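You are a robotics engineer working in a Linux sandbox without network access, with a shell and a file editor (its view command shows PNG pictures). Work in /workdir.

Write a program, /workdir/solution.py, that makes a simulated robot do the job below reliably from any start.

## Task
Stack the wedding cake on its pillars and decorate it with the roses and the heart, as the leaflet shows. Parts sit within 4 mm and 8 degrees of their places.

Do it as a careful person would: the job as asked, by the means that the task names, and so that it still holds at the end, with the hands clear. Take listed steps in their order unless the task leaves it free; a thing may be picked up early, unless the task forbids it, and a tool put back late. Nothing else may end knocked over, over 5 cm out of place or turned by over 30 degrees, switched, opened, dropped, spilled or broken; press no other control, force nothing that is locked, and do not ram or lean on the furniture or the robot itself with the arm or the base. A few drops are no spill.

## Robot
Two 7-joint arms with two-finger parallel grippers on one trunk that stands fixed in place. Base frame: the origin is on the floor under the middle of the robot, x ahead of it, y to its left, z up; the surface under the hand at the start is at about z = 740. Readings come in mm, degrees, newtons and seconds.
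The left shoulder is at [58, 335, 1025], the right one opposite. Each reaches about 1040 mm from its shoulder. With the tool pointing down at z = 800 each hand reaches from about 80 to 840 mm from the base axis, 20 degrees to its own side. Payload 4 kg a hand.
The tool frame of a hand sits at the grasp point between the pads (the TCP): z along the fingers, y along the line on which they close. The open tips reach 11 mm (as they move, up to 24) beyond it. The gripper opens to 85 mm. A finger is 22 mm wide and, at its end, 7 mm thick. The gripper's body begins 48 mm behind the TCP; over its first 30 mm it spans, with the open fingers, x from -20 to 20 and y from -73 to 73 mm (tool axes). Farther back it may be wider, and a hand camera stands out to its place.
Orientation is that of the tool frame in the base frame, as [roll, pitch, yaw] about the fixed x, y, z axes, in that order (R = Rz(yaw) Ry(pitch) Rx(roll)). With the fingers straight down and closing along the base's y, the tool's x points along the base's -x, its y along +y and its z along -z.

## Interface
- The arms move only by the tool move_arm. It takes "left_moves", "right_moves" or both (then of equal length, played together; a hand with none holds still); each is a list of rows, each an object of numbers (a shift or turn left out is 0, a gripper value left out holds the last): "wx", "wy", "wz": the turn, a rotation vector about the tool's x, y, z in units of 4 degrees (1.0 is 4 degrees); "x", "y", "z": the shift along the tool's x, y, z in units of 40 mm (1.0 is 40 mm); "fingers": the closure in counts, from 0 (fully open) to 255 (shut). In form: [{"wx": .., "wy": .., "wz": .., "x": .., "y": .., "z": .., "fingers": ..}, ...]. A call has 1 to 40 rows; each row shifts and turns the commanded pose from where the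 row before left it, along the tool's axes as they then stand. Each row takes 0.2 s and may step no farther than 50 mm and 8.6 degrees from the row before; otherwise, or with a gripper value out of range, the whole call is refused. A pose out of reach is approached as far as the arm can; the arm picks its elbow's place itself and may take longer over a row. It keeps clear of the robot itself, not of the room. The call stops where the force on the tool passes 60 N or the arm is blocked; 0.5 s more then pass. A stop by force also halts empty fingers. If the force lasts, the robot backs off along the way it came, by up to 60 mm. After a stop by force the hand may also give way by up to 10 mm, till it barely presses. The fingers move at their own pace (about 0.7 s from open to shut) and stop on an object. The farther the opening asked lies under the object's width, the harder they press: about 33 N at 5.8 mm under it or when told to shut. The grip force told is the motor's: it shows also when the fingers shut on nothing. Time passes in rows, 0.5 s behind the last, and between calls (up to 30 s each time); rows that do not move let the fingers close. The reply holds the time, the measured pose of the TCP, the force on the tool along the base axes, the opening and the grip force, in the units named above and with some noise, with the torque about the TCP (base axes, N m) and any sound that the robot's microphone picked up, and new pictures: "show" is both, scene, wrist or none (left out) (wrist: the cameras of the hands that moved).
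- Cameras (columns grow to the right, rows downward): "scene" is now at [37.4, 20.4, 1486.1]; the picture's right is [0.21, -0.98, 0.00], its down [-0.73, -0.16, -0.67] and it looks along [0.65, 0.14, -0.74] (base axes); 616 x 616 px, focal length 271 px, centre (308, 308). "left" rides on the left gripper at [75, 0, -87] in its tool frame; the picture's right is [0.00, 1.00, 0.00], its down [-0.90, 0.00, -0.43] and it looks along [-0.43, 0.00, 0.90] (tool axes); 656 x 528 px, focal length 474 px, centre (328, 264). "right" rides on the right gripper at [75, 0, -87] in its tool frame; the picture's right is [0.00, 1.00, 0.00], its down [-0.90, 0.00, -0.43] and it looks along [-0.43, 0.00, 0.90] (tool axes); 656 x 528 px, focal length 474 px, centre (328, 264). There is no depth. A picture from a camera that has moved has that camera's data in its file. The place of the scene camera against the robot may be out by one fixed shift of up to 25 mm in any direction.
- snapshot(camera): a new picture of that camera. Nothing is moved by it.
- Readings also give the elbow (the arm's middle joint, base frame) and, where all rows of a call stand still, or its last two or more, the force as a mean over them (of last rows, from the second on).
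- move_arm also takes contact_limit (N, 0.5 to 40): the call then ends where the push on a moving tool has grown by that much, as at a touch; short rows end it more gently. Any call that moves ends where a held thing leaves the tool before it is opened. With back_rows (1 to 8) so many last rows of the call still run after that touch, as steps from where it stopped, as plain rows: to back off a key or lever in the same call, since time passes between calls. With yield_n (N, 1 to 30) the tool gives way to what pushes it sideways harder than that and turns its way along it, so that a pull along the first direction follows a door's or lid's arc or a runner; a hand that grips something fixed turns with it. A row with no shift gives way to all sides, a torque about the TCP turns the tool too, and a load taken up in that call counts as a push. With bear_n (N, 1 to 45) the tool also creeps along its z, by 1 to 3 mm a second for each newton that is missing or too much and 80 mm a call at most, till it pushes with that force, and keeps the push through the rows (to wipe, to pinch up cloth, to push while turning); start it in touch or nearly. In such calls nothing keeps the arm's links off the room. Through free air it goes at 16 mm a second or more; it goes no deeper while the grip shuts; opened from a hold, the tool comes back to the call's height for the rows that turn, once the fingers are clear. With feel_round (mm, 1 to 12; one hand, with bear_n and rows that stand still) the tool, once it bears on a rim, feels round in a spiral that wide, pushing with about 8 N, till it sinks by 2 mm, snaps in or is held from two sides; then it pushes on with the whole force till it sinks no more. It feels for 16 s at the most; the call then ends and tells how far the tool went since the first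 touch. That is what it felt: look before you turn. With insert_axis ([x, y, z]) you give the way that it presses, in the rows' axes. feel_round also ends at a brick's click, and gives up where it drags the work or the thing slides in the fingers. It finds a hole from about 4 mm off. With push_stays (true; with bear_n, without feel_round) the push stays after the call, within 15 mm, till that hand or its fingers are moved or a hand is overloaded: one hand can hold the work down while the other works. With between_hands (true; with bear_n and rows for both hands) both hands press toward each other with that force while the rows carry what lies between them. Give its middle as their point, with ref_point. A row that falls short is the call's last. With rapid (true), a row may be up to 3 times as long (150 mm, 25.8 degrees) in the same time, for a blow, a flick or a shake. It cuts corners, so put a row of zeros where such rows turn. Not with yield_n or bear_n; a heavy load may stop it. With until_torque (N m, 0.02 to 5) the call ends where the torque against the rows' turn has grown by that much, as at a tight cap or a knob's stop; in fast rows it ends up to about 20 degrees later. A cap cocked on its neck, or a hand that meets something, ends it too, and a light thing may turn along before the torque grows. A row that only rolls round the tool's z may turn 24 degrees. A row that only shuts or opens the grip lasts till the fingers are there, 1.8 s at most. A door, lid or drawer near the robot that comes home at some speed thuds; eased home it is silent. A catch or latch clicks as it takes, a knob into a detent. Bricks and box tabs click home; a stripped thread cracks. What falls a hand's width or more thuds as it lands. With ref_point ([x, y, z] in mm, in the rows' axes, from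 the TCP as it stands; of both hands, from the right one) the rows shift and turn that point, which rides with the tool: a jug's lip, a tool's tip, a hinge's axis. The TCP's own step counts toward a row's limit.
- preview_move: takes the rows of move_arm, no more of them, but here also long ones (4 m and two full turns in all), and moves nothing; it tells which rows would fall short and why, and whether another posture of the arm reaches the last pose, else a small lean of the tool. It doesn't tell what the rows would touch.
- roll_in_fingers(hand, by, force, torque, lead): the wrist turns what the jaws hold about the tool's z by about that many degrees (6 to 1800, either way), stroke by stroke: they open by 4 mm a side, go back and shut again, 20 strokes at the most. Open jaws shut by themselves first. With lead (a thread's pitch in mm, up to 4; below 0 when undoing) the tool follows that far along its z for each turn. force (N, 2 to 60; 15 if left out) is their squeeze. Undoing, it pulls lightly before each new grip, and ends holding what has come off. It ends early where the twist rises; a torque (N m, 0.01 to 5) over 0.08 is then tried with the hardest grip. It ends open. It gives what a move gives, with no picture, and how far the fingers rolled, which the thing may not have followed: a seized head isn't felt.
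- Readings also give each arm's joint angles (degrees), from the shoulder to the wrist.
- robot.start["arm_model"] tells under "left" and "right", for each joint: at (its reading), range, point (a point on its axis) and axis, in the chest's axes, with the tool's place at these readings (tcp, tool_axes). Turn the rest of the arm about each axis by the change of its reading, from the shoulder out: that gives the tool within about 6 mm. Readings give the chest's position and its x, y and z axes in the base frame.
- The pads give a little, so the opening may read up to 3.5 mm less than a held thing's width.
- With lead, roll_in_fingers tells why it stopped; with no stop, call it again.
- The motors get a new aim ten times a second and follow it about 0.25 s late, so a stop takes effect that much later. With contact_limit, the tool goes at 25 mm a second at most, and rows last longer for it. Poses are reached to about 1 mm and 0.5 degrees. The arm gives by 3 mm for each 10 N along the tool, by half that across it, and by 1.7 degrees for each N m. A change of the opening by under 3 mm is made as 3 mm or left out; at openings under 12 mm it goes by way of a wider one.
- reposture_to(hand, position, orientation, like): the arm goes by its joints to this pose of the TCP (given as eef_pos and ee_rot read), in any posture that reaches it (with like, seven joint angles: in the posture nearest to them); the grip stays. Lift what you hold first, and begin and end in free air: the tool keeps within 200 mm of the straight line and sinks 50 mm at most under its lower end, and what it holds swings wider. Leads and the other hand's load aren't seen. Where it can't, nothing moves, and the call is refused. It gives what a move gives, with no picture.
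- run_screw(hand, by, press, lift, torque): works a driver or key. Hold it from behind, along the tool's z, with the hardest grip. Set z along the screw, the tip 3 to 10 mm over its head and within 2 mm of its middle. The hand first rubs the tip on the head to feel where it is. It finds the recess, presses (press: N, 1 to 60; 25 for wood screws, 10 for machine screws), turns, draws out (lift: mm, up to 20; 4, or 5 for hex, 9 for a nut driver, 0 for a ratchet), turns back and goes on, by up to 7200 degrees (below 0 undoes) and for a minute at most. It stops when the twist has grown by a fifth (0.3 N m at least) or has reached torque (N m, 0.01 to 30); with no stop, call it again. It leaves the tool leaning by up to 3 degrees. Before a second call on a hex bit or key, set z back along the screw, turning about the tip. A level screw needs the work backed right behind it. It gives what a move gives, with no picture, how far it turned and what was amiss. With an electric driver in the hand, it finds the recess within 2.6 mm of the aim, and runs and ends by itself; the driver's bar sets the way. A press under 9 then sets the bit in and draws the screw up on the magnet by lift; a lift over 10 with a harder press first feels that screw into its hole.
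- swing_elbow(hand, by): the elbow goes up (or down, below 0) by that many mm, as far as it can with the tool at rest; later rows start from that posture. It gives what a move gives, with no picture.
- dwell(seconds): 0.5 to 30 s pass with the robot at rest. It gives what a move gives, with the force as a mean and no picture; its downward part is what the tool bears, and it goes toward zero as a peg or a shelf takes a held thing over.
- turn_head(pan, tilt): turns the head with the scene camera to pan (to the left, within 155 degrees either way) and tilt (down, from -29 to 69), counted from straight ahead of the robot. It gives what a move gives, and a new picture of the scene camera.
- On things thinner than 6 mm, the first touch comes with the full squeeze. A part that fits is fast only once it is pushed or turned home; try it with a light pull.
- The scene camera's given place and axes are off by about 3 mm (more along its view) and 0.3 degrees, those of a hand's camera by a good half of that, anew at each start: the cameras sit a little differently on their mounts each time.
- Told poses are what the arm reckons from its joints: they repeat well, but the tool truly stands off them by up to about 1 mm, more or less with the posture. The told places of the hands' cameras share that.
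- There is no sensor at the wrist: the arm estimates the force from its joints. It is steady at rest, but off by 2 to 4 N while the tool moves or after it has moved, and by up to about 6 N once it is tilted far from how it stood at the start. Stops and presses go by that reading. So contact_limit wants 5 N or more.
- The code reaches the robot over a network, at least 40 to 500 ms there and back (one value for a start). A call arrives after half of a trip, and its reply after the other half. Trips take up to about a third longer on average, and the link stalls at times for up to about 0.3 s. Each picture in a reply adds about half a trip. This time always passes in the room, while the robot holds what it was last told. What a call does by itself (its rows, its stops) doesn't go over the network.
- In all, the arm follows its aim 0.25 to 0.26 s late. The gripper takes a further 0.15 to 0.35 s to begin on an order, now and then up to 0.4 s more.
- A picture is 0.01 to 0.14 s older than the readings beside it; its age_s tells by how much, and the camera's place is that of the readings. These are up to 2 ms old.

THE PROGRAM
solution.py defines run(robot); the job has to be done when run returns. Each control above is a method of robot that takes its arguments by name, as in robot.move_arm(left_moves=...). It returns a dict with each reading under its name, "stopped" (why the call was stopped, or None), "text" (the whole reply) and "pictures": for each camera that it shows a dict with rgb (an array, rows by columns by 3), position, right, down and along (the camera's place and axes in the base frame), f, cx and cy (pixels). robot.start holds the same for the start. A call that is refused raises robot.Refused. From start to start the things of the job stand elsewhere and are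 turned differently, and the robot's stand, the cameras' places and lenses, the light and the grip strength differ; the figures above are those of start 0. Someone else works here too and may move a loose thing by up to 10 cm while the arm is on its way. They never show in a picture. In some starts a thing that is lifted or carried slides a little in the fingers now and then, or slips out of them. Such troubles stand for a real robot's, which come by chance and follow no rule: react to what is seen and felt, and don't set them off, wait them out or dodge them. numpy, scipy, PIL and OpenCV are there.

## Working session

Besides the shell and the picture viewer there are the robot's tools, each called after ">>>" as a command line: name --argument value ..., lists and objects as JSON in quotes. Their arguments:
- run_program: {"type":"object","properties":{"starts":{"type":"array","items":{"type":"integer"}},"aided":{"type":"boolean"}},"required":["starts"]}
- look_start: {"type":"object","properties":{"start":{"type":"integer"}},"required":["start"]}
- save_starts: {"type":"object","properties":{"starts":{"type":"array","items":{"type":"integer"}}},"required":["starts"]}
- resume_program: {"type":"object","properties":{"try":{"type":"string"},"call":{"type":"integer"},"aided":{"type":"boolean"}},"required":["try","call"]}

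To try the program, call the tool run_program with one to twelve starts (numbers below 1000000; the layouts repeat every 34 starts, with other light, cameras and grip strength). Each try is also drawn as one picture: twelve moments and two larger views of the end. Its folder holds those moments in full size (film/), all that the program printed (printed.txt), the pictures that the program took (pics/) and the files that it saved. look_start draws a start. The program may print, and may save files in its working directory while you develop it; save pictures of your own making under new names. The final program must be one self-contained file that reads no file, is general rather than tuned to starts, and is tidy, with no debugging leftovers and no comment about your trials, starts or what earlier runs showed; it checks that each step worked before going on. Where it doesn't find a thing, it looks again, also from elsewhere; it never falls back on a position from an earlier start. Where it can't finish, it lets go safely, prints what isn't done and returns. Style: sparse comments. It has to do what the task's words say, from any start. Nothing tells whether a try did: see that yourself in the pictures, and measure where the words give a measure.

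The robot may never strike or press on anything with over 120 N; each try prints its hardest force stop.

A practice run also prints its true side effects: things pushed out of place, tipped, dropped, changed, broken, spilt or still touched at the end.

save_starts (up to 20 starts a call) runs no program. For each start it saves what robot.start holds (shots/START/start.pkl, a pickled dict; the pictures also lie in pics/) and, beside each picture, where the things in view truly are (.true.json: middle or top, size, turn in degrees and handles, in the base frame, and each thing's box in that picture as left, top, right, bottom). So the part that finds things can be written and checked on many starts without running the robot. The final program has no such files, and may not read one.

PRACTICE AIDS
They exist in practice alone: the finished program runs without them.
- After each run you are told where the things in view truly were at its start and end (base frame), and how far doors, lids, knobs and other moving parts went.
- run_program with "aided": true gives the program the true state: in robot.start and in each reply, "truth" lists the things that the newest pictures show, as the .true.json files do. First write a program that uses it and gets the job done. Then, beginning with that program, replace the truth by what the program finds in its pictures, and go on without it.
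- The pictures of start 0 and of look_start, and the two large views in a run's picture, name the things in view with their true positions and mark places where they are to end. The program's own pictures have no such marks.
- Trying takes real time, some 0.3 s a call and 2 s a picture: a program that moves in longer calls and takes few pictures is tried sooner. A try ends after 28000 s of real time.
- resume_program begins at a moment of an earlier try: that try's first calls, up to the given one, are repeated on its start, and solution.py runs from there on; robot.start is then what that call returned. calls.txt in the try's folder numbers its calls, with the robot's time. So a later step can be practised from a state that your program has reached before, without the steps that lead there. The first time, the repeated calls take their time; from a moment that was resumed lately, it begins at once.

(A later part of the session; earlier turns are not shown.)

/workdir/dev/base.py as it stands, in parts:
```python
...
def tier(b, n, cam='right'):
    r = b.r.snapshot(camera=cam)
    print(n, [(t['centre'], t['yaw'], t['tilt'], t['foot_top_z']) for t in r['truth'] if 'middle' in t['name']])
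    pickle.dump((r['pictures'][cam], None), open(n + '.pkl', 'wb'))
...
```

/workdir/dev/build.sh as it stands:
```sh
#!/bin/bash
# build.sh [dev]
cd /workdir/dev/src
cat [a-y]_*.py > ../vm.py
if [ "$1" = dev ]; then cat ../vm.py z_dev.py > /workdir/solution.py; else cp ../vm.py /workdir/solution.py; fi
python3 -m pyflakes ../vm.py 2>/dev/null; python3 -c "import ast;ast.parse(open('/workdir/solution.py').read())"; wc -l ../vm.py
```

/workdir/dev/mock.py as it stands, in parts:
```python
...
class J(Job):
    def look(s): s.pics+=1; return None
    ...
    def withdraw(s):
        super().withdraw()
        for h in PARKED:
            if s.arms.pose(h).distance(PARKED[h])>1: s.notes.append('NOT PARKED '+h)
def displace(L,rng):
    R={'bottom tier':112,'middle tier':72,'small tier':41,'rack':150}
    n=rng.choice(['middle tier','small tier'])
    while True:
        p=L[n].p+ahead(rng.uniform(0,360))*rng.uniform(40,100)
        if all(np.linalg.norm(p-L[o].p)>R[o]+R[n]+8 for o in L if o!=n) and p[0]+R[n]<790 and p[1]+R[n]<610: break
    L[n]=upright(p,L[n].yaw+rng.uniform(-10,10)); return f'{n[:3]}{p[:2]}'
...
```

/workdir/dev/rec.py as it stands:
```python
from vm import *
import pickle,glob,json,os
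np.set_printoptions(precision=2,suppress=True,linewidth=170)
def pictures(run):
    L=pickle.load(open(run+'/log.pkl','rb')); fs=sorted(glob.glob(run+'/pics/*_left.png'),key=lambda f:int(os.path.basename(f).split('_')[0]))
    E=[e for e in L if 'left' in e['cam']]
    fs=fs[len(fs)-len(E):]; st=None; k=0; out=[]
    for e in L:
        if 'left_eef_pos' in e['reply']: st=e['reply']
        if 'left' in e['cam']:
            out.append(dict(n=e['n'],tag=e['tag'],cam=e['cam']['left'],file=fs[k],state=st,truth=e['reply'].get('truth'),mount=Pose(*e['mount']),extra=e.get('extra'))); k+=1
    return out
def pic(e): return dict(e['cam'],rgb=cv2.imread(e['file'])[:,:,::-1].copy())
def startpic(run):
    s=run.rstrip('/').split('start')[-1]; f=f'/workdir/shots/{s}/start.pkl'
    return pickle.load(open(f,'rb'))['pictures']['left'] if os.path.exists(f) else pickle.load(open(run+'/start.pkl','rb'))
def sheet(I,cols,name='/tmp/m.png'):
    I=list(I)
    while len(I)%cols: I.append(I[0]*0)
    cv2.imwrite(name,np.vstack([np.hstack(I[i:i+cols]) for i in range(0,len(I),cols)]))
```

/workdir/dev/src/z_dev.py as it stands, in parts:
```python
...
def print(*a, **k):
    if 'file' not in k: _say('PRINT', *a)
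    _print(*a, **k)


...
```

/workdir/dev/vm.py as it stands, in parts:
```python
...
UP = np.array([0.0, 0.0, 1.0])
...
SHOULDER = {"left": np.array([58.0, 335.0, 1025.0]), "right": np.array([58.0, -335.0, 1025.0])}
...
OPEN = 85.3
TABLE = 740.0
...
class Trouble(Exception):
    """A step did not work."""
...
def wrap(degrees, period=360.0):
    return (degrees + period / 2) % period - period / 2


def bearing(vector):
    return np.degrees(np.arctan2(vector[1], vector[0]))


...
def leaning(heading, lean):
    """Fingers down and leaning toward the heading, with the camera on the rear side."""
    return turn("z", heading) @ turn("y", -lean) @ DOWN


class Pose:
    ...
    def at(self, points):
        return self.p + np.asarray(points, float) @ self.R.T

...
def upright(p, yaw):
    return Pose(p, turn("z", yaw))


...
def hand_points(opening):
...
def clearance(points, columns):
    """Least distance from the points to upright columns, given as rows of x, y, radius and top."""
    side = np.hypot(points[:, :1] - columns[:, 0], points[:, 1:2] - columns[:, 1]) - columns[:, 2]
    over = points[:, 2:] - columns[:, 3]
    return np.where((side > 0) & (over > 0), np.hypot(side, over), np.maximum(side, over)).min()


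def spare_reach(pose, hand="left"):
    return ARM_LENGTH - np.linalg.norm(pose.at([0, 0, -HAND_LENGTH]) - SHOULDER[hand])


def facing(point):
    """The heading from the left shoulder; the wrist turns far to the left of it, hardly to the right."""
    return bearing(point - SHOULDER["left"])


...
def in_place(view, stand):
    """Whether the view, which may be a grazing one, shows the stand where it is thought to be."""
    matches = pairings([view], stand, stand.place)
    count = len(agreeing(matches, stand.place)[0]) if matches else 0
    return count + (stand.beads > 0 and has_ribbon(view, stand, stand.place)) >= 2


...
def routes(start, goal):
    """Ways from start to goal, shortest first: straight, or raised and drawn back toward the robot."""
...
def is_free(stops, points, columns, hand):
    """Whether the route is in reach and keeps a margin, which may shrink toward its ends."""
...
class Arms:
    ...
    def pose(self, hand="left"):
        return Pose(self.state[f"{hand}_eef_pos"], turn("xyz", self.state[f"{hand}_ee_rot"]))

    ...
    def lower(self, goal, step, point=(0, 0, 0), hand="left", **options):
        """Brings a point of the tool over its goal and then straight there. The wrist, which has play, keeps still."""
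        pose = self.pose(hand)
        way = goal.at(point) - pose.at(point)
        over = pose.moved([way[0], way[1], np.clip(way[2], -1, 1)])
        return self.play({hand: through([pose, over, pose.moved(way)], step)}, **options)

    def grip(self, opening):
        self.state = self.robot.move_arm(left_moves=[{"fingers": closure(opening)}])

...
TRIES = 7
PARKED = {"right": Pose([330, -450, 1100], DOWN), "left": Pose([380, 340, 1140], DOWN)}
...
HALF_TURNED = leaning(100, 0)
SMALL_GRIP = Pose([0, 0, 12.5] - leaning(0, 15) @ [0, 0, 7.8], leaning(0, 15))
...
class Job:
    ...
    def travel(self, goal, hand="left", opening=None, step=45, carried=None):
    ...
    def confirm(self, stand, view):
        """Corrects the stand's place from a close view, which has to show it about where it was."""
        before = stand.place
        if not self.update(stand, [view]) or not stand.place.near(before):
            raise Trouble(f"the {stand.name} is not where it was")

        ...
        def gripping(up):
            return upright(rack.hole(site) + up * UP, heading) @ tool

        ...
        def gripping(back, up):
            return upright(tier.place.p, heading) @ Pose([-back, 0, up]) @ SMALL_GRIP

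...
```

View /tmp/m.png

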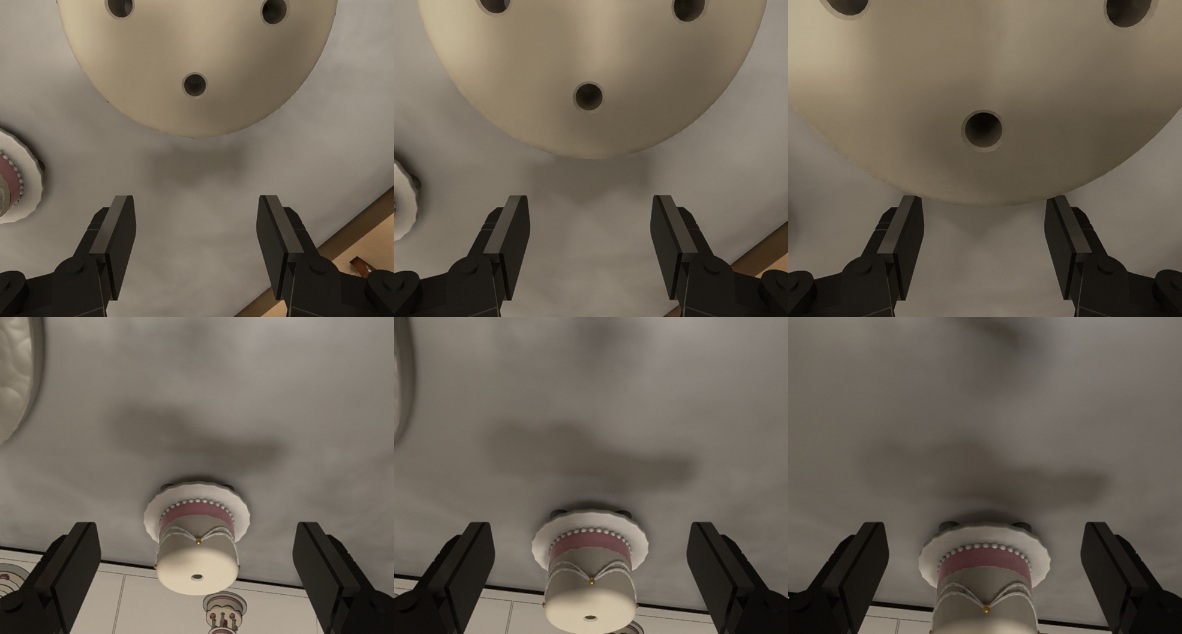

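```bash
cd /workdir/dev; python3 - <<'E'
from rec import *
E=pictures('/workdir/runs/022_start18')
E=[e for e in E if e['n'] in (9,12,15,18,21,24)]
sheet([cv2.resize(cv2.imread(e['file']),None,fx=.7,fy=.7) for e in E],3); print([e['n'] for e in E])
E
sed -n 33,60p ../runs/022_start18/dev.txt | cut -c1-100
```

```text
[9, 12, 15, 18, 21, 24]
[c64 t66] mount [1.6 0.4 0.4]
[c64 t66]  upd bottom tier ddddddddd [609.5 188.8 740.1] 7.6 err [ 0.5 -0.2  0.1] yaw -0.4 
[c67 t69]  upd bottom tier gddddddddd [609.3 188.8 740.2] 7.6 err [ 0.3 -0.2  0.2] yaw -0.4 
[c70 t71]  upd rack rrrrr [511.4 -89.2 740.1] -16.4 err [ 0.4 -0.6] 
[c73 t75]  upd middle tier ggdddd [489.5 415.6 740. ] -11.3 err [ 0.5 -0.4 -0. ] yaw -0.3 
[c76 t78]  upd small tier  None  
[c79 t82]  upd small tier  None  
[c82 t84]  upd small tier gd [667.9 443.1 740. ] 29.7 err [ 0.9 -0.9  0. ] yaw 0.7 
[c85 t87]  upd small tier gd [668.  443.6 740. ] 29.2 err [ 1.  -0.4 -0. ] yaw 0.2 
[c85 t87] == take large rose
[c88 t90]  upd rack rrrr [511.3 -89.2 740. ] -16.3 err [ 0.3 -0.6] 
[c91 t92]  upd rack rrr [511.3 -88.9 740. ] -16.4 err [ 0.2 -0.4] 
[c98 t102]    hand large sugar rose [-0.1  0.2 29.6] tilt 0 yaw -106.0 at [474.0, -18.0, 876.0] w 33
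[c98 t102]  upd rack drrr [511.1 -89.  740. ] -16.3 err [ 0.1 -0.4] 
[c99 t102]    hand large sugar rose [-0.1  0.1 29.6] tilt 0 yaw -106.0 at [474.0, -18.0, 876.0] w 33
[c99 t102] == insert bottom tier 0,0
[c102 t105]    hand large sugar rose [-0.3 -0.1 29.9] tilt 0 yaw -81.0 at [519.0, 198.0, 902.0] w 33
[c102 t105]  upd bottom tier ggdddd [609.3 188.7 740. ] 7.6 err [ 0.3 -0.3 -0. ] yaw -0.4 
[c105 t107]    hand large sugar rose [-0.   0.  29.3] tilt 0 yaw -81.0 at [609.0, 189.0, 867.0] w 33
[c105 t107]  upd bottom tier ddddddd [609.1 189.1 740. ] 7.7 err [0.1 0.1 0. ] yaw -0.3 
[c111 t117] == take rose
[c114 t120]  upd rack drrr [511.3 -89.  740. ] -16.2 err [ 0.3 -0.4] 
[c117 t123]  upd rack rrr [511.3 -88.  740.2] -16.2 err [0.3 0.6] 
[c124 t132]    hand sugar rose [-0.1  0.6 32.4] tilt 0 yaw -120.0 at [386.0, -146.0, 875.0] w 25.9 1
[c124 t132]  upd rack drrrd [511.3 -88.8 740.2] -16.3 err [ 0.3 -0.2] 
[c125 t132]    hand sugar rose [-0.1  0.6 32.4] tilt 0 yaw -120.0 at [386.0, -146.0, 875.0] w 25.9 1
[c125 t132] == insert bottom tier 70,0
[c128 t135]    hand sugar rose [ 0.7 -0.2 32.1] tilt 1 yaw -139.0 at [588.0, 204.0, 901.0] w 25.9 17
```

View /tmp/m.png

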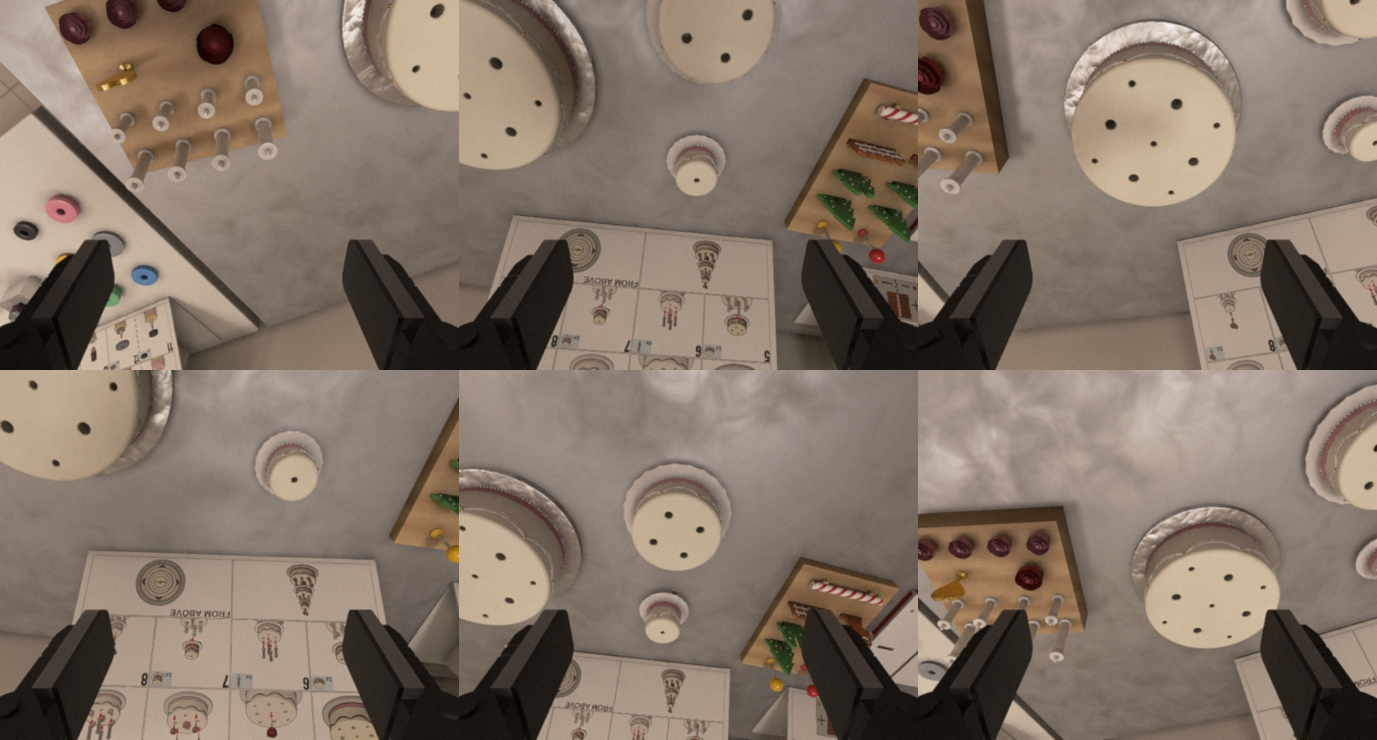

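```bash
cd /workdir/dev; cat > ed.py <<'E'
class F:
    def __init__(s,n): s.p='/workdir/dev/src/'+n+'.py'; s.s=open(s.p).read()
    def __call__(s,a,b):
        assert s.s.count(a)==1,(s.s.count(a),a); s.s=s.s.replace(a,b); open(s.p,'w').write(s.s)
    def between(s,a,b,new):
        assert s.s.count(a)==1,(s.s.count(a),a); i=s.s.index(a); j=s.s.index(b,i+1) if b else len(s.s); s.s=s.s[:i]+new+s.s[j:]; open(s.p,'w').write(s.s)
A,B,C,D,Z=(F(n) for n in('a_model','b_vision','c_moving','d_job','z_dev'))
E
python3 - <<'E'
from ed import *
B('''    places = [] if guess is None else [(guess.yaw, match, match) for match in matches]
''','''    old_yaw = 0 if guess is None else guess.yaw
    places = [(old_yaw, match, match) for match in matches]
''')
B("swung = abs(wrap(yaw - (0 if guess is None else guess.yaw)))","swung = abs(wrap(yaw - old_yaw))")
B("enough = len(found) >= (2 if stand.beads == 4 else 4)","enough = len(found) >= 4 or (len(stand.sites) == 1 and any(match.mark.site for match in found))")
C("def is_free(stops, points, columns, hand):","def is_free(stops, points, columns, hand, wanted):")
C("min(22, *(room","min(wanted, *(room")
C("keeps a margin, which","keeps the wanted margin, which")
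D('''        free = (stops for stops in routes(self.arms.pose(hand), goal) if is_free(stops, points, columns, hand))
        for stops in islice(free, 5):''','''        free = (stops for margin, stops in product((22, 7), routes(self.arms.pose(hand), goal))
                if is_free(stops, points, columns, hand, margin))
        for stops in islice(free, 6):''')
D("((600, -80), (620, 420), (620, 180), (720, 380), (460, 420), (460, 150), (460, -120), (720, 80), (640, 540))","((530, -70), (560, 420), (680, 400), (600, 180), (440, 420), (440, 150), (640, -100), (720, 100), (620, 520))")
D.between("# Columns that stand for","HALF_TURNED =",'''# Columns that stand for the kit to the left of the work.
KEEP_OUT = [(x, y, 45, TABLE + top) for x in range(550, 780, 40) for y, top in ((660, 45), (695, 125))]
''')
D("for up in (55, 25, 0):","for up in (52, 0):")
D.between("        for back, up in ((70, 45)","        for _ in range(4):\n            arms.grip(SMALL",'''        for back, up in ((55, 48), (42, 28), (26, 12), (26, 0), (4, 0), (0, 0)):
            if up > 20 and tier.level == TABLE:
                self.confirm(tier, self.look())
            elif back > 20 and not in_place(self.look(), tier):
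                raise Trouble("the small tier is not where it was")
            if arms.lower(gripping(back, up), 4, contact_limit=7):
                raise Trouble("the hand met something on its way to the small tier")
''')
D("(tier.place, 0, 45, 0), (seat","(tier.place, 0, 30, 0), (seat")
E
./build.sh dev; sed -i 's/R\[o\]+R\[n\]+8/R[o]+R[n]+18/; s/p\[0\]+R\[n\]<790/p[0]+R[n]<820/' mock.py;  (python3 mock.py m1 m2 m3 m4 m5 0 1 2 3 4 5 6 7 8 9 > /tmp/a.txt 2>&1 & python3 mock.py m1 m2 m3 m4 m5 10 11 12 13 14 15 16 17 18 19 > /tmp/b.txt 2>&1; wait); cat /tmp/a.txt /tmp/b.txt | grep -c " ok "; cat /tmp/a.txt /tmp/b.txt | grep -v " ok " | sed 's/calls.*|/|/' | cut -c1-200; python3 summ.py ../runs/022_start13 ../runs/022_start36 | grep -v "not where\|tier is" | cut -c1-170
```

```text
1189 ../vm.py
95
1 FAIL the small tier: there is no free way for the left hand persist:55 stack_small:1142 take_small:1102 travel:759 | sma[759. 362.]; push [572. 417.]->[429. 334.]; carry b95 sw-9 z887 
4 FAIL the small tier: there is no room for the hand at the small tier persist:55 stack_small:1142 small_heading:1093 | sma[757. 346.]; push [525. 434.]->[451. 360.]; carry b85 sw7 z887 
16 FAIL the small tier: there is no room for the hand at the small tier persist:55 stack_small:1142 small_heading:1093 | sma[722. 324.]; push [580. 445.]->[377. 391.]; carry b80 sw8 z887 
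17 FAIL the small tier: there is no room for the hand at the small tier persist:55 stack_small:1142 small_heading:1093 | sma[718. 349.]; push [544. 418.]->[435. 368.]; carry b70 sw25 z887 
19 FAIL the small tier: there is no room for the hand at the small tier persist:55 stack_small:1142 small_heading:1093 | sma[726. 333.]; push [564. 434.]->[446. 342.]; carry b90 sw2 z887 
# ../runs/022_start13
    | [c3 t7] mount [-0.3  0.2  2.1]
   take long pillar | [c204 t226] REFIT long pillar [ 1.8 -0.  -1.4] pitch [-0.  -0.5 -0. ]
   insert bottom tier 36,36 | [c233 t265] REFIT long pillar [ 1.7  0.  -1.3] pitch [-0.  -0.2 -0. ]
   take long pillar | [c256 t298] REFIT long pillar [ 1.5 -0.  -1.4] pitch [ 0.  -0.7  0. ]
  SLIDE insert bottom tier -36,-36 [ 2.4 -1.8 26.2] | [c259 t302]    hand long pillar [ 2.7 -1.5 28.3] tilt 1 yaw -96.0 at [457.0, 178.0, 930.0] w 14.8 21.5
  SLIDE insert bottom tier -36,-36 [ 2.4 -1.8 26.2] | [c262 t305]    hand long pillar [ 2.3 -1.2 28.3] tilt 0 yaw -97.0 at [547.0, 163.0, 894.0] w 14.8 21.0
   take long pillar | [c282 t334] REFIT long pillar [ 2.2  0.  -1.6] pitch [-0.  -0.6 -0. ]
   push_middle | [c434 t521] PRINT push_middle
   push_middle | [c434 t521] cpu 29.798320459
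# ../runs/022_start36
    | [c3 t14] mount [ 2.9 -0.  -1.7]
   insert bottom tier -36,36 | [c261 t378] REFIT long pillar [ 2.3  0.  -3. ] pitch [-0.  2.  0.]
  TILT [c400 t600]    hand middle cake tier [-1.9 15.  50.4] tilt 4 yaw -109.0 at [403.0, 352.0, 941.0] w 85.2 0.1
   [c421 t647]  upd middle tier ggddddggdddd [616.7 195.6 887.3] 1.8 err [ 0.7 -0.4  0.3] yaw -0.2 tilt 0.2
   stack_small | [c658 t999] PRINT stack_small
   stack_small | [c658 t999] cpu 40.133415741
```

```bash
cd /workdir/dev; python3 - <<'E'
from ed import *
A('''    """The heading from the left shoulder; the wrist turns far to the left of it, hardly to the right."""
    return bearing(point - SHOULDER["left"])
''','''    return bearing(point - SHOULDER["left"])


def winding(pose):
    """How far the left hand is turned to the left of its arm. The wrist allows from about 0 to 320."""
    return wrap(pose.yaw - facing(pose.p) + 25) + 155
''')
D('HALF_TURNED = leaning(100, 0)\n','')
D('''                if hand == "left" and self.arms.pose().R[0, 0] > 0.4:
                    self.travel(Pose(PARKED[hand].p, HALF_TURNED))
''','')
D('''        self.travel(Pose(hands.poses()["left"].p + 40 * UP, HALF_TURNED), opening=OPEN)
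''','')
D('''step=45, carried=None):
''','''step=45, carried=None):
        while hand == "left" and abs(swing := winding(goal) - winding(self.arms.pose())) > 130:
            heading = facing(PARKED[hand].p) + winding(self.arms.pose()) + np.clip(swing / 2, -120, 120)
            self.travel(Pose(PARKED[hand].p, leaning(heading, 0)))
''')
D.between("        for more in range(6, 100, 6):","        if not options:\n            raise Trouble(\"there is no room for the hand at the small",'''        least = max(facing(tier.place.p), facing(seat.p) - swing) + 6
        for heading in np.arange(least, min(facing(tier.place.p), facing(seat.p) - swing) + 315, 8):
            at_seat = upright(seat.p + 30 * UP, heading + swing) @ SMALL_GRIP
            poses = [upright(tier.place.p, heading) @ Pose([-back, 0, up]) @ SMALL_GRIP
                     for back, up in ((0, 0), (26, 0), (70, 70), (0, 120))]
            room = min(clearance(np.vstack([pose.at(hand_points(OPEN)) for pose in poses]), columns),
                       *(spare_reach(pose) - 5 for pose in [*poses, at_seat]))
            if room > 3:
                options.append((min(room, 15) - min(heading - least, 80) / 10, heading))
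''')
E
./build.sh dev; python3 - <<'E'
from vm import *
for h in (-20,-10,0,100,180,300,330): print(h,winding(Pose([400,335,1000],leaning(h,15))),end='; ')
E
(python3 mock.py ik m1 m2 m3 m4 m5 0 1 2 3 4 5 6 7 8 9 > /tmp/a.txt 2>&1 & python3 mock.py ik m1 m2 m3 m4 m5 10 11 12 13 14 15 16 17 18 19 > /tmp/b.txt 2>&1; wait); cat /tmp/a.txt /tmp/b.txt | grep -c " ok "; cat /tmp/a.txt /tmp/b.txt | grep  "FAIL\|{\|NOT\|Err" | sed 's/calls.*|/|/' | cut -c1-200
```

```text
1194 ../vm.py
-20 -20.0; -10 -10.0; 0 0.0; 100 99.99999999999999; 180 180.0; 300 300.0; 330 330.0; 100
6 ok | sma[655. 528.]; push [516. 438.]->[432. 352.]; carry b70 sw24 z887 {('the small tier', 'left'): np.float64(-3.5)}
6 ok | sma[645. 488.]; push [516. 438.]->[459. 283.]; carry b70 sw24 z887 {('the small tier', 'left'): np.float64(-2.9)}
8 ok | sma[626. 368.]; push [488. 408.]->[372. 339.]; carry b100 sw-20 z887 {('the small tier', 'left'): np.float64(-1.6)}
8 ok | sma[700. 463.]; push [488. 408.]->[371. 382.]; carry b100 sw-20 z887 {('the small tier', 'left'): np.float64(-4.0)}
16 ok | sma[722. 324.]; push [580. 445.]->[377. 391.]; carry b80 sw8 z887 {('the small tier', 'left'): np.float64(0.7)}
```

```bash
cd /workdir/dev; python3 - <<'E'
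from ed import *
D('''        self.hold = None

    def steps''','''        self.hold, self.failures, self.chance = None, 0, np.random.default_rng(0)

    def steps''')
D('''        for _ in range(TRIES - 1):
            try:
                return step(*arguments)
            except self.troubles as trouble:
                print(f"Trying again: {trouble}.")
                self.withdraw()
        step(*arguments)
''','''        for self.failures in range(TRIES):
            try:
                return step(*arguments)
            except self.troubles as trouble:
                if self.failures == TRIES - 1:
                    raise
                print(f"Trying again: {trouble}.")
                self.withdraw()

    def choose(self, options, lack):
        """The best of these scored options; the more often the step has failed, the more the choice varies."""
        if not options:
            raise Trouble(lack)
        return max(options, key=lambda option: option[0] + self.chance.normal(0, 0.6 * self.failures))[1]
''')
D('''        if not found:
            raise Trouble(f"there is no room for the hand at the {stand.name}")
        return max(found, key=lambda entry: entry[0])[1]
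''','''        return self.choose(found, f"there is no room for the hand at the {stand.name}")
''')
D('''        best = (-np.inf, None)
''','''        options = []
''')
D('''                best = max(best, (min(room, 25) - abs(across + swing / 2 - 88) / 3, across))
        return best[1]
''','''                options.append((min(room, 25) - abs(across + swing / 2 - 88) / 3, across))
        return self.choose(options, "") if options else None
''')
D('''length / 20, heading, length))
        if not options:
            raise Trouble("there is no way to draw the middle tier into the open")
        _, heading, length = max(options)
''','''length / 20, (heading, length)))
        heading, length = self.choose(options, "there is no way to draw the middle tier into the open")
''')
D('''        if not options:
            raise Trouble("there is no room for the hand at the small tier")
        return max(options)[1]
''','''        return self.choose(options, "there is no room for the hand at the small tier")
''')
E
./build.sh dev; python3 mock.py 3 12
```

```text
1195 ../vm.py
3 ok calls 361 rows 2262 pics 131 cpu 6 | push [516. 426.]->[371. 389.]; carry b105 sw-20 z887 
12 ok calls 360 rows 2244 pics 131 cpu 6 | push [521. 420.]->[431. 365.]; carry b80 sw15 z887 
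```

>>> run_program --starts '[12,18,36]' --aided true

```text
start 12: the program ran to its end; ended at 182 s after 149 calls; force stops 0; side effects: none; picture: runs/023_start12/film.png
truly, at the start (base frame, mm): bottom cake tier middle [653.0, 181.0, 781.0], turned -85.0 degrees; middle cake tier middle [521.0, 420.0, 773.0], turned -100.0 degrees; small cake tier middle [693.0, 363.0, 769.0], turned -96.0 degrees; long pillar middle [659.0, -59.0, 802.0], turned -114.0 degrees; short pillar middle [612.0, -38.0, 796.0], turned -114.0 degrees; sugar rose middle [517.0, 4.0, 781.0], turned -114.0 degrees; long pillar middle [639.0, -105.0, 802.0], turned -114.0 degrees; short pillar middle [591.0, -84.0, 796.0], turned -114.0 degrees; sugar rose middle [496.0, -41.0, 781.0], turned -114.0 degrees; long pillar middle [619.0, -151.0, 802.0], turned -114.0 degrees; short pillar middle [571.0, -129.0, 796.0], turned -114.0 degrees; sugar rose middle [476.0, -87.0, 781.0], turned -114.0 degrees; long pillar middle [598.0, -196.0, 802.0], turned -114.0 degrees; short pillar middle [551.0, -175.0, 796.0], turned -114.0 degrees; sugar rose middle [456.0, -133.0, 781.0], turned -114.0 degrees; large sugar rose middle [554.0, -40.0, 783.0], turned -114.0 degrees
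truly, at the end (base frame, mm): bottom cake tier middle [653.0, 181.0, 781.0], turned -85.0 degrees; middle cake tier middle [521.0, 420.0, 773.0], turned -100.0 degrees; small cake tier middle [693.0, 363.0, 769.0], turned -96.0 degrees; long pillar middle [659.0, -59.0, 802.0], turned -114.0 degrees; short pillar middle [612.0, -38.0, 796.0], turned -114.0 degrees; sugar rose middle [517.0, 4.0, 781.0], turned -114.0 degrees; long pillar middle [639.0, -105.0, 802.0], turned -114.0 degrees; short pillar middle [591.0, -84.0, 796.0], turned -114.0 degrees; sugar rose middle [496.0, -41.0, 781.0], turned -114.0 degrees; long pillar middle [619.0, -151.0, 802.0], turned -114.0 degrees; short pillar middle [571.0, -129.0, 796.0], turned -114.0 degrees; sugar rose middle [476.0, -87.0, 781.0], turned -114.0 degrees; long pillar middle [598.0, -196.0, 802.0], turned -114.0 degrees; short pillar middle [551.0, -175.0, 796.0], turned -114.0 degrees; sugar rose middle [456.0, -133.0, 781.0], turned -114.0 degrees; large sugar rose middle [554.0, -40.0, 783.0], turned -114.0 degrees
Trying again: the fingers did not close on the large rose.
Trying again: the fingers did not close on the large rose.
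Trying again: the fingers did not close on the large rose.
Trying again: the fingers did not close on the large rose.
Trying again: the fingers did not close on the large rose.
Trying again: the fingers did not close on the large rose.
Stopped: the fingers did not close on the large rose. Not done: the large rose, the small roses, the long pillars, the middle tier, the short pillars, the small tier, the heart.
take large rose

start 18: the program ran to its end; ended at 399 s after 374 calls; force stops 0; side effects: none; picture: runs/023_start18/film.png
truly, at the start (base frame, mm): bottom cake tier middle [609.0, 189.0, 781.0], turned -82.0 degrees; middle cake tier middle [489.0, 416.0, 773.0], turned -101.0 degrees; small cake tier middle [667.0, 444.0, 769.0], turned -61.0 degrees; long pillar middle [607.0, -38.0, 802.0], turned -106.0 degrees; short pillar middle [557.0, -24.0, 796.0], turned -106.0 degrees; sugar rose middle [457.0, 5.0, 781.0], turned -106.0 degrees; long pillar middle [593.0, -86.0, 802.0], turned -106.0 degrees; short pillar middle [543.0, -72.0, 796.0], turned -106.0 degrees; sugar rose middle [443.0, -43.0, 781.0], turned -106.0 degrees; long pillar middle [579.0, -134.0, 802.0], turned -106.0 degrees; short pillar middle [529.0, -120.0, 796.0], turned -106.0 degrees; sugar rose middle [429.0, -91.0, 781.0], turned -106.0 degrees; long pillar middle [565.0, -182.0, 802.0], turned -106.0 degrees; short pillar middle [515.0, -168.0, 796.0], turned -106.0 degrees; sugar rose middle [415.0, -139.0, 781.0], turned -106.0 degrees; large sugar rose middle [500.0, -33.0, 783.0], turned -106.0 degrees
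truly, at the end (base frame, mm): bottom cake tier middle [609.0, 189.0, 781.0], turned -82.0 degrees; middle cake tier middle [389.0, 391.0, 773.0], turned -104.0 degrees; small cake tier middle [667.0, 444.0, 769.0], turned -61.0 degrees; long pillar middle [649.0, 158.0, 843.0], turned -88.0 degrees; short pillar middle [557.0, -24.0, 796.0], turned -106.0 degrees; sugar rose middle [539.0, 180.0, 821.0], turned -84.0 degrees; long pillar middle [578.0, 149.0, 843.0], turned -85.0 degrees; short pillar middle [543.0, -72.0, 796.0], turned -106.0 degrees; sugar rose middle [600.0, 258.0, 821.0], turned -124.0 degrees; long pillar middle [569.0, 220.0, 843.0], turned -89.0 degrees; short pillar middle [529.0, -120.0, 796.0], turned -106.0 degrees; sugar rose middle [618.0, 120.0, 821.0], turned -139.0 degrees; long pillar middle [640.0, 229.0, 843.0], turned -71.0 degrees; short pillar middle [515.0, -168.0, 796.0], turned -106.0 degrees; sugar rose middle [678.0, 199.0, 821.0], turned -126.0 degrees; large sugar rose middle [609.0, 189.0, 823.0], turned -81.0 degrees
Trying again: there is no free way for the left hand.
Trying again: there is no free way for the left hand.
Trying again: there is no free way for the left hand.
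Trying again: there is no free way for the left hand.
Trying again: there is no free way for the left hand.
Trying again: there is no free way for the left hand.
Stopped: there is no free way for the left hand. Not done: the middle tier, the short pillars, the small tier, the heart.
carry_middle

start 36: the program ran to its end; ended at 801 s after 506 calls; force stops 0; side effects: none; picture: runs/023_start36/film.png
truly, at the start (base frame, mm): bottom cake tier middle [615.0, 196.0, 781.0], turned -88.0 degrees; middle cake tier middle [579.0, 436.0, 773.0], turned -111.0 degrees; small cake tier middle [734.0, 411.0, 769.0], turned -79.0 degrees; long pillar middle [718.0, 5.0, 802.0], turned -97.0 degrees; short pillar middle [666.0, 11.0, 796.0], turned -97.0 degrees; sugar rose middle [563.0, 24.0, 781.0], turned -97.0 degrees; long pillar middle [712.0, -44.0, 802.0], turned -97.0 degrees; short pillar middle [660.0, -38.0, 796.0], turned -97.0 degrees; sugar rose middle [557.0, -26.0, 781.0], turned -97.0 degrees; long pillar middle [706.0, -94.0, 802.0], turned -97.0 degrees; short pillar middle [654.0, -88.0, 796.0], turned -97.0 degrees; sugar rose middle [551.0, -76.0, 781.0], turned -97.0 degrees; long pillar middle [700.0, -144.0, 802.0], turned -97.0 degrees; short pillar middle [648.0, -138.0, 796.0], turned -97.0 degrees; sugar rose middle [545.0, -125.0, 781.0], turned -97.0 degrees; large sugar rose middle [612.0, -7.0, 783.0], turned -97.0 degrees
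truly, at the end (base frame, mm): bottom cake tier middle [615.0, 196.0, 781.0], turned -88.0 degrees; middle cake tier middle [617.0, 196.0, 920.0], turned -88.0 degrees; small cake tier middle [616.0, 196.0, 1027.0], turned -88.0 degrees; sugar rose middle [545.0, 194.0, 821.0], turned -82.0 degrees; long pillar middle [580.0, 159.0, 842.0], turned -96.0 degrees; sugar rose middle [613.0, 265.0, 821.0], turned -123.0 degrees; long pillar middle [578.0, 231.0, 842.0], turned -93.0 degrees; short pillar middle [594.0, 216.0, 967.0], turned -115.0 degrees; sugar rose middle [617.0, 126.0, 821.0], turned -140.0 degrees; short pillar middle [596.0, 174.0, 967.0], turned -84.0 degrees; heart topper middle [616.0, 196.0, 1071.0], turned -88.0 degrees; spacer ring middle [580.0, -465.0, 745.0], turned -90.0 degrees; ribbed ring middle [580.0, -375.0, 747.0], turned -90.0 degrees
insert small tier 0,0
```

```bash
cd /workdir/dev; head -24 ../runs/023_start12/dev.txt | cut -c1-130; grep -A12 "== carry_middle" ../runs/023_start18/dev.txt | head -9 | cut -c1-260; python3 - <<'E'
import pickle
L=pickle.load(open('/workdir/runs/023_start12/log.pkl','rb'))
for e in L:
    if e['tag'].startswith('take') and e['n']<36 and 'left_eef_pos' in e['reply']: r=e['reply']; print(e['n'],r['t'],e['kw'],r['left_eef_pos'],r['left_grip_width'],r['left_gripper_force'])
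L=pickle.load(open('/workdir/runs/023_start18/log.pkl','rb'))
for e in [e for e in L if e['tag'].startswith('carry') and 'left_eef_pos' in e['reply']][:3]: r=e['reply']; print(e['n'],r['left_eef_pos'],r['left_ee_rot'],r['left_joint angles'])
E
```

```text
[c3 t8] mount [2.2 0.2 1. ]
[c3 t8]  upd bottom tier gddddddddd [654.8 177.8 740.4] 4.7 err [ 1.8 -3.2  0.4] yaw -0.3 
[c6 t11]  upd bottom tier gddddddddd [654.2 179.1 740.7] 4.6 err [ 1.2 -1.9  0.7] yaw -0.4 
[c9 t13]  upd middle tier  None  
[c9 t13]  upd small tier d [583.6 -82.  740. ] -0.0 err [-109.4 -445.     0. ] yaw 6.0 
[c9 t13]  upd rack rrrr [415.7 -35.6 740. ] 155.8 err [ 0.6 -3.3] 
[c12 t16]  upd rack rrrr [416.1 -35.6 740.1] 156.0 err [ 1.1 -3.1] 
[c15 t18]  upd middle tier  None  
[c18 t21]  upd middle tier ggdddd [523.  418.1 740.1] -10.1 err [ 2.  -1.9  0.1] yaw -0.1 
[c21 t23]  upd middle tier ggdddd [522.7 418.7 740.1] -10.2 err [ 1.7 -1.3  0.1] yaw -0.2 
[c24 t27]  upd small tier d [584.1 -80.5 740. ] -0.0 err [-108.9 -443.5   -0. ] yaw 6.0 
[c27 t29]  upd small tier  [584.1 -80.5 740. ] -0.0 err [-108.9 -443.5   -0. ] yaw 6.0 
[c30 t31]  upd small tier  [584.1 -80.5 740. ] -0.0 err [-108.9 -443.5   -0. ] yaw 6.0 
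[c33 t34]  upd small tier  [584.1 -80.5 740. ] -0.0 err [-108.9 -443.5   -0. ] yaw 6.0 
[c36 t36]  upd small tier d [595.5 -86.  740. ] -0.0 err [ -97.5 -449.     0. ] yaw 6.0 
[c39 t38]  upd small tier  [595.5 -86.  740. ] -0.0 err [ -97.5 -449.     0. ] yaw 6.0 
[c42 t40]  upd small tier  [595.5 -86.  740. ] -0.0 err [ -97.5 -449.     0. ] yaw 6.0 
[c45 t42]  upd small tier  [595.5 -86.  740. ] -0.0 err [ -97.5 -449.     0. ] yaw 6.0 
[c48 t46]  upd small tier gd [695.8 360.7 740. ] -6.3 err [ 2.8 -2.3  0. ] yaw -0.3 
[c51 t49]  upd small tier gd [694.9 361.7 740. ] -6.5 err [ 1.9 -1.3 -0. ] yaw -0.5 
[c51 t49] == take large rose
[c54 t52]  upd rack rrrr [416.2 -35.7 740.1] 155.9 err [ 1.2 -3.3] 
[c57 t55]  upd rack rrr [416.2 -35.  740. ] 156.6 err [ 1.6 -1.6] 
[c61 t62] PRINT Trying again: the fingers did not close on the large rose.
[c330 t393] == carry_middle  
[c333 t396] preview: left hand would fall short: row 1 (row 1: joint 1, 6 at its end (1 is at the shoulder); short by 105.0 mm and 36.0 degrees; another posture of the arm reaches the last pose)
[c334 t396] preview: left hand would fall short: row 1, 2 (row 1: joint 1, 6 at its end (1 is at the shoulder); short by 97.0 mm and 37.0 degrees; another posture of the arm reaches the last pose)
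[c335 t396] preview: left hand would fall short: row 1, 2 (row 1: joint 1, 6 at its end (1 is at the shoulder); short by 88.0 mm and 40.0 degrees; another posture of the arm reaches the last pose)
[c336 t396] preview: left hand would fall short: row 1, 2 (row 1: joint 1, 6 at its end (1 is at the shoulder); short by 79.0 mm and 45.0 degrees; another posture of the arm reaches the last pose)
[c337 t396] preview: left hand would fall short: row 1, 2 (row 1: joint 1, 6 at its end (1 is at the shoulder); short by 73.0 mm and 52.0 degrees; another posture of the arm reaches the last pose)
[c338 t396] preview: left hand would fall short: row 2, 3 (row 2: joint 1, 6 at its end (1 is at the shoulder); short by 73.0 mm and 34.0 degrees; another posture of the arm reaches the last pose)
[c338 t396] PRINT Trying again: there is no free way for the left hand.
[c339 t396] preview: left hand would fall short: row 1 (row 1: joint 3, 7 at its end (1 is at the shoulder); short by 6.0 mm and 2.0 degrees; another posture of the arm reaches the last pose)
332 [379.7, 338.9, 1140.5] [-179.9, 0.3, -104.5] [-129.1, -3.3, -120.4, 87.3, -2.6, 90.9, 113.0]
```

```bash
cd /workdir/dev; cat > joints.py <<'E'
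import pickle,sys,numpy as np
np.set_printoptions(precision=0,suppress=True,linewidth=200)
LIM=np.array([[-175,175],[-126,126],[-175,175],[2,145],[-175,175],[-117,117],[-175,175]])
for run in sys.argv[1:]:
    L=pickle.load(open(run+'/log.pkl','rb')); out={}
    for e in L:
        r=e['reply']
        if 'left_eef_pos' not in r: continue
        for h in('left','right'):
            q=np.array(r[h+'_joint angles']); m=np.minimum(q-LIM[:,0],LIM[:,1]-q)
            t=' '.join(e['tag'].split(' ')[:2]).strip()
            if q[1]<6: k=(h[0],'q2',t); out[k]=min(out.get(k,(99,)),(round(q[1]),e['n'],round(q[0])))
            if m.min()<3: k=(h[0],'lim%d'%(m.argmin()+1),t); out[k]=min(out.get(k,(99,)),(round(m.min()),e['n']))
    print(run[-11:],'; '.join(f"{' '.join(k)} {v}" for k,v in out.items()))
E
python3 joints.py ../runs/021* ../runs/023* | cut -c1-330; python3 - <<'E'
import pickle
L=pickle.load(open('/workdir/runs/023_start18/log.pkl','rb'))
for e in L:
    if 306<e['n']<333 and 'left_eef_pos' in e['reply']: r=e['reply']; print(e['n'],e['tag'],r['left_eef_pos'],r['left_ee_rot'],r['left_joint angles'])
E
```

```text
021_start13 l q2 insert bottom (4, 260, 6)
021_start14 r lim7  (0, 2); r lim7 take large (1, 37); r lim7 insert bottom (1, 50); r lim7 take rose (1, 61); r lim7 take long (1, 157); r lim7 push_middle (1, 259); l q2 push_middle (6, 269, -49); r lim7 carry_middle (1, 272); l q2 insert small (5, 458, -13); l lim7 insert small (3, 458)
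021_start15 l q2 insert small (4, 454, 6); l lim7 insert small (0, 454)
021_start16 l q2  (-6, 31, -23); l lim7  (0, 31); l q2 insert bottom (4, 251, 13); l q2 push_middle (-7, 278, -21); l lim7 push_middle (0, 278); l q2 insert middle (-15, 399, 67); l lim7 insert middle (-1, 404); l lim7 stack_small (1, 410); l q2 insert small (-4, 456, 36); l lim7 insert small (-1, 467)
021_start17 l q2 insert small (4, 450, -4); l lim7 insert small (1, 450)
021_start18 l q2  (-6, 31, -22); l lim7  (0, 31); l q2 sits middle (6, 300, -27)
021_start19 l q2 push_middle (4, 269, -36); l q2 insert small (4, 457, 1); l lim7 insert small (0, 457)
021_start34 r lim7  (3, 2); l q2 insert small (4, 458, -6); l lim7 insert small (1, 458)
021_start35 l q2 push_middle (0, 281, -33); l lim7 push_middle (2, 281); l q2 insert middle (1, 402, -8); l q2 insert small (1, 462, 23); l lim7 insert small (0, 465)
021_start36 l q2  (-64, 13, 175); l lim1  (0, 13)
021_start37 l lim7  (0, 34); l q2  (-6, 37, -8); l q2 insert bottom (4, 251, 20)
021_start38 l q2  (-6, 31, -24); l lim7  (0, 31); l q2 insert middle (4, 385, 1); l q2 insert small (4, 452, 4); l lim7 insert small (0, 452)
023_start12 
023_start18 l q2 carry_middle (-3, 332, -129)
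023_start36 l q2  (-46, 1, 140); l q2 carry_middle (-7, 287, -114); l lim7 carry_middle (1, 325); l q2 insert middle (-2, 426, -11); l lim7 insert middle (-1, 426); l q2 insert small (-1, 492, 26); l lim7 insert small (-1, 505)
308 insert bottom tier -36,36 [641.9, 437.6, 926.5] [-179.9, 15.2, -165.1] [-35.7, 42.1, -46.3, 83.4, 40.6, 55.0, 145.7]
311 insert bottom tier -36,36 [449.9, 402.8, 956.4] [179.7, 14.8, -164.1] [-57.2, 17.2, -59.0, 115.9, 27.6, 43.6, 146.9]
314 push_middle  [569.5, 434.9, 843.2] [-179.7, 0.0, -166.7] [-36.9, 49.1, -45.3, 86.5, 37.8, 60.4, 149.3]
316 push_middle  [570.4, 435.1, 814.9] [-179.6, 0.0, -166.8] [-36.2, 51.4, -43.7, 87.7, 39.6, 57.1, 148.0]
318 push_middle  [569.9, 435.0, 763.3] [-179.6, 0.1, -166.8] [-34.7, 55.7, -40.5, 89.6, 43.0, 51.2, 145.5]
319 push_middle  [462.8, 409.1, 763.3] [179.8, -0.2, -166.2] [-36.6, 46.5, -38.2, 112.1, 46.6, 38.4, 134.6]
320 push_middle  [470.1, 410.6, 763.2] [179.8, -0.3, -166.2] [-36.6, 47.1, -38.5, 110.6, 46.3, 39.4, 135.3]
321 push_middle  [469.6, 410.8, 842.6] [179.8, 0.0, -166.7] [-42.1, 39.5, -46.9, 107.6, 37.7, 49.8, 142.7]
323 push_middle  [549.6, 199.8, 1002.6] [179.9, 15.1, 170.4] [-22.4, 30.2, -59.1, 92.4, 36.0, 60.3, 144.5]
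326 push_middle  [643.6, 436.4, 923.9] [-179.8, 14.9, -165.0] [-35.3, 42.6, -46.1, 82.8, 40.5, 55.3, 145.8]
329 push_middle  [346.3, 379.7, 956.3] [-179.8, 14.8, -165.0] [-117.7, 10.0, -114.3, 130.8, 18.3, 39.9, 156.7]
332 carry_middle   [379.7, 338.9, 1140.5] [-179.9, 0.3, -104.5] [-129.1, -3.3, -120.4, 87.3, -2.6, 90.9, 113.0]
```

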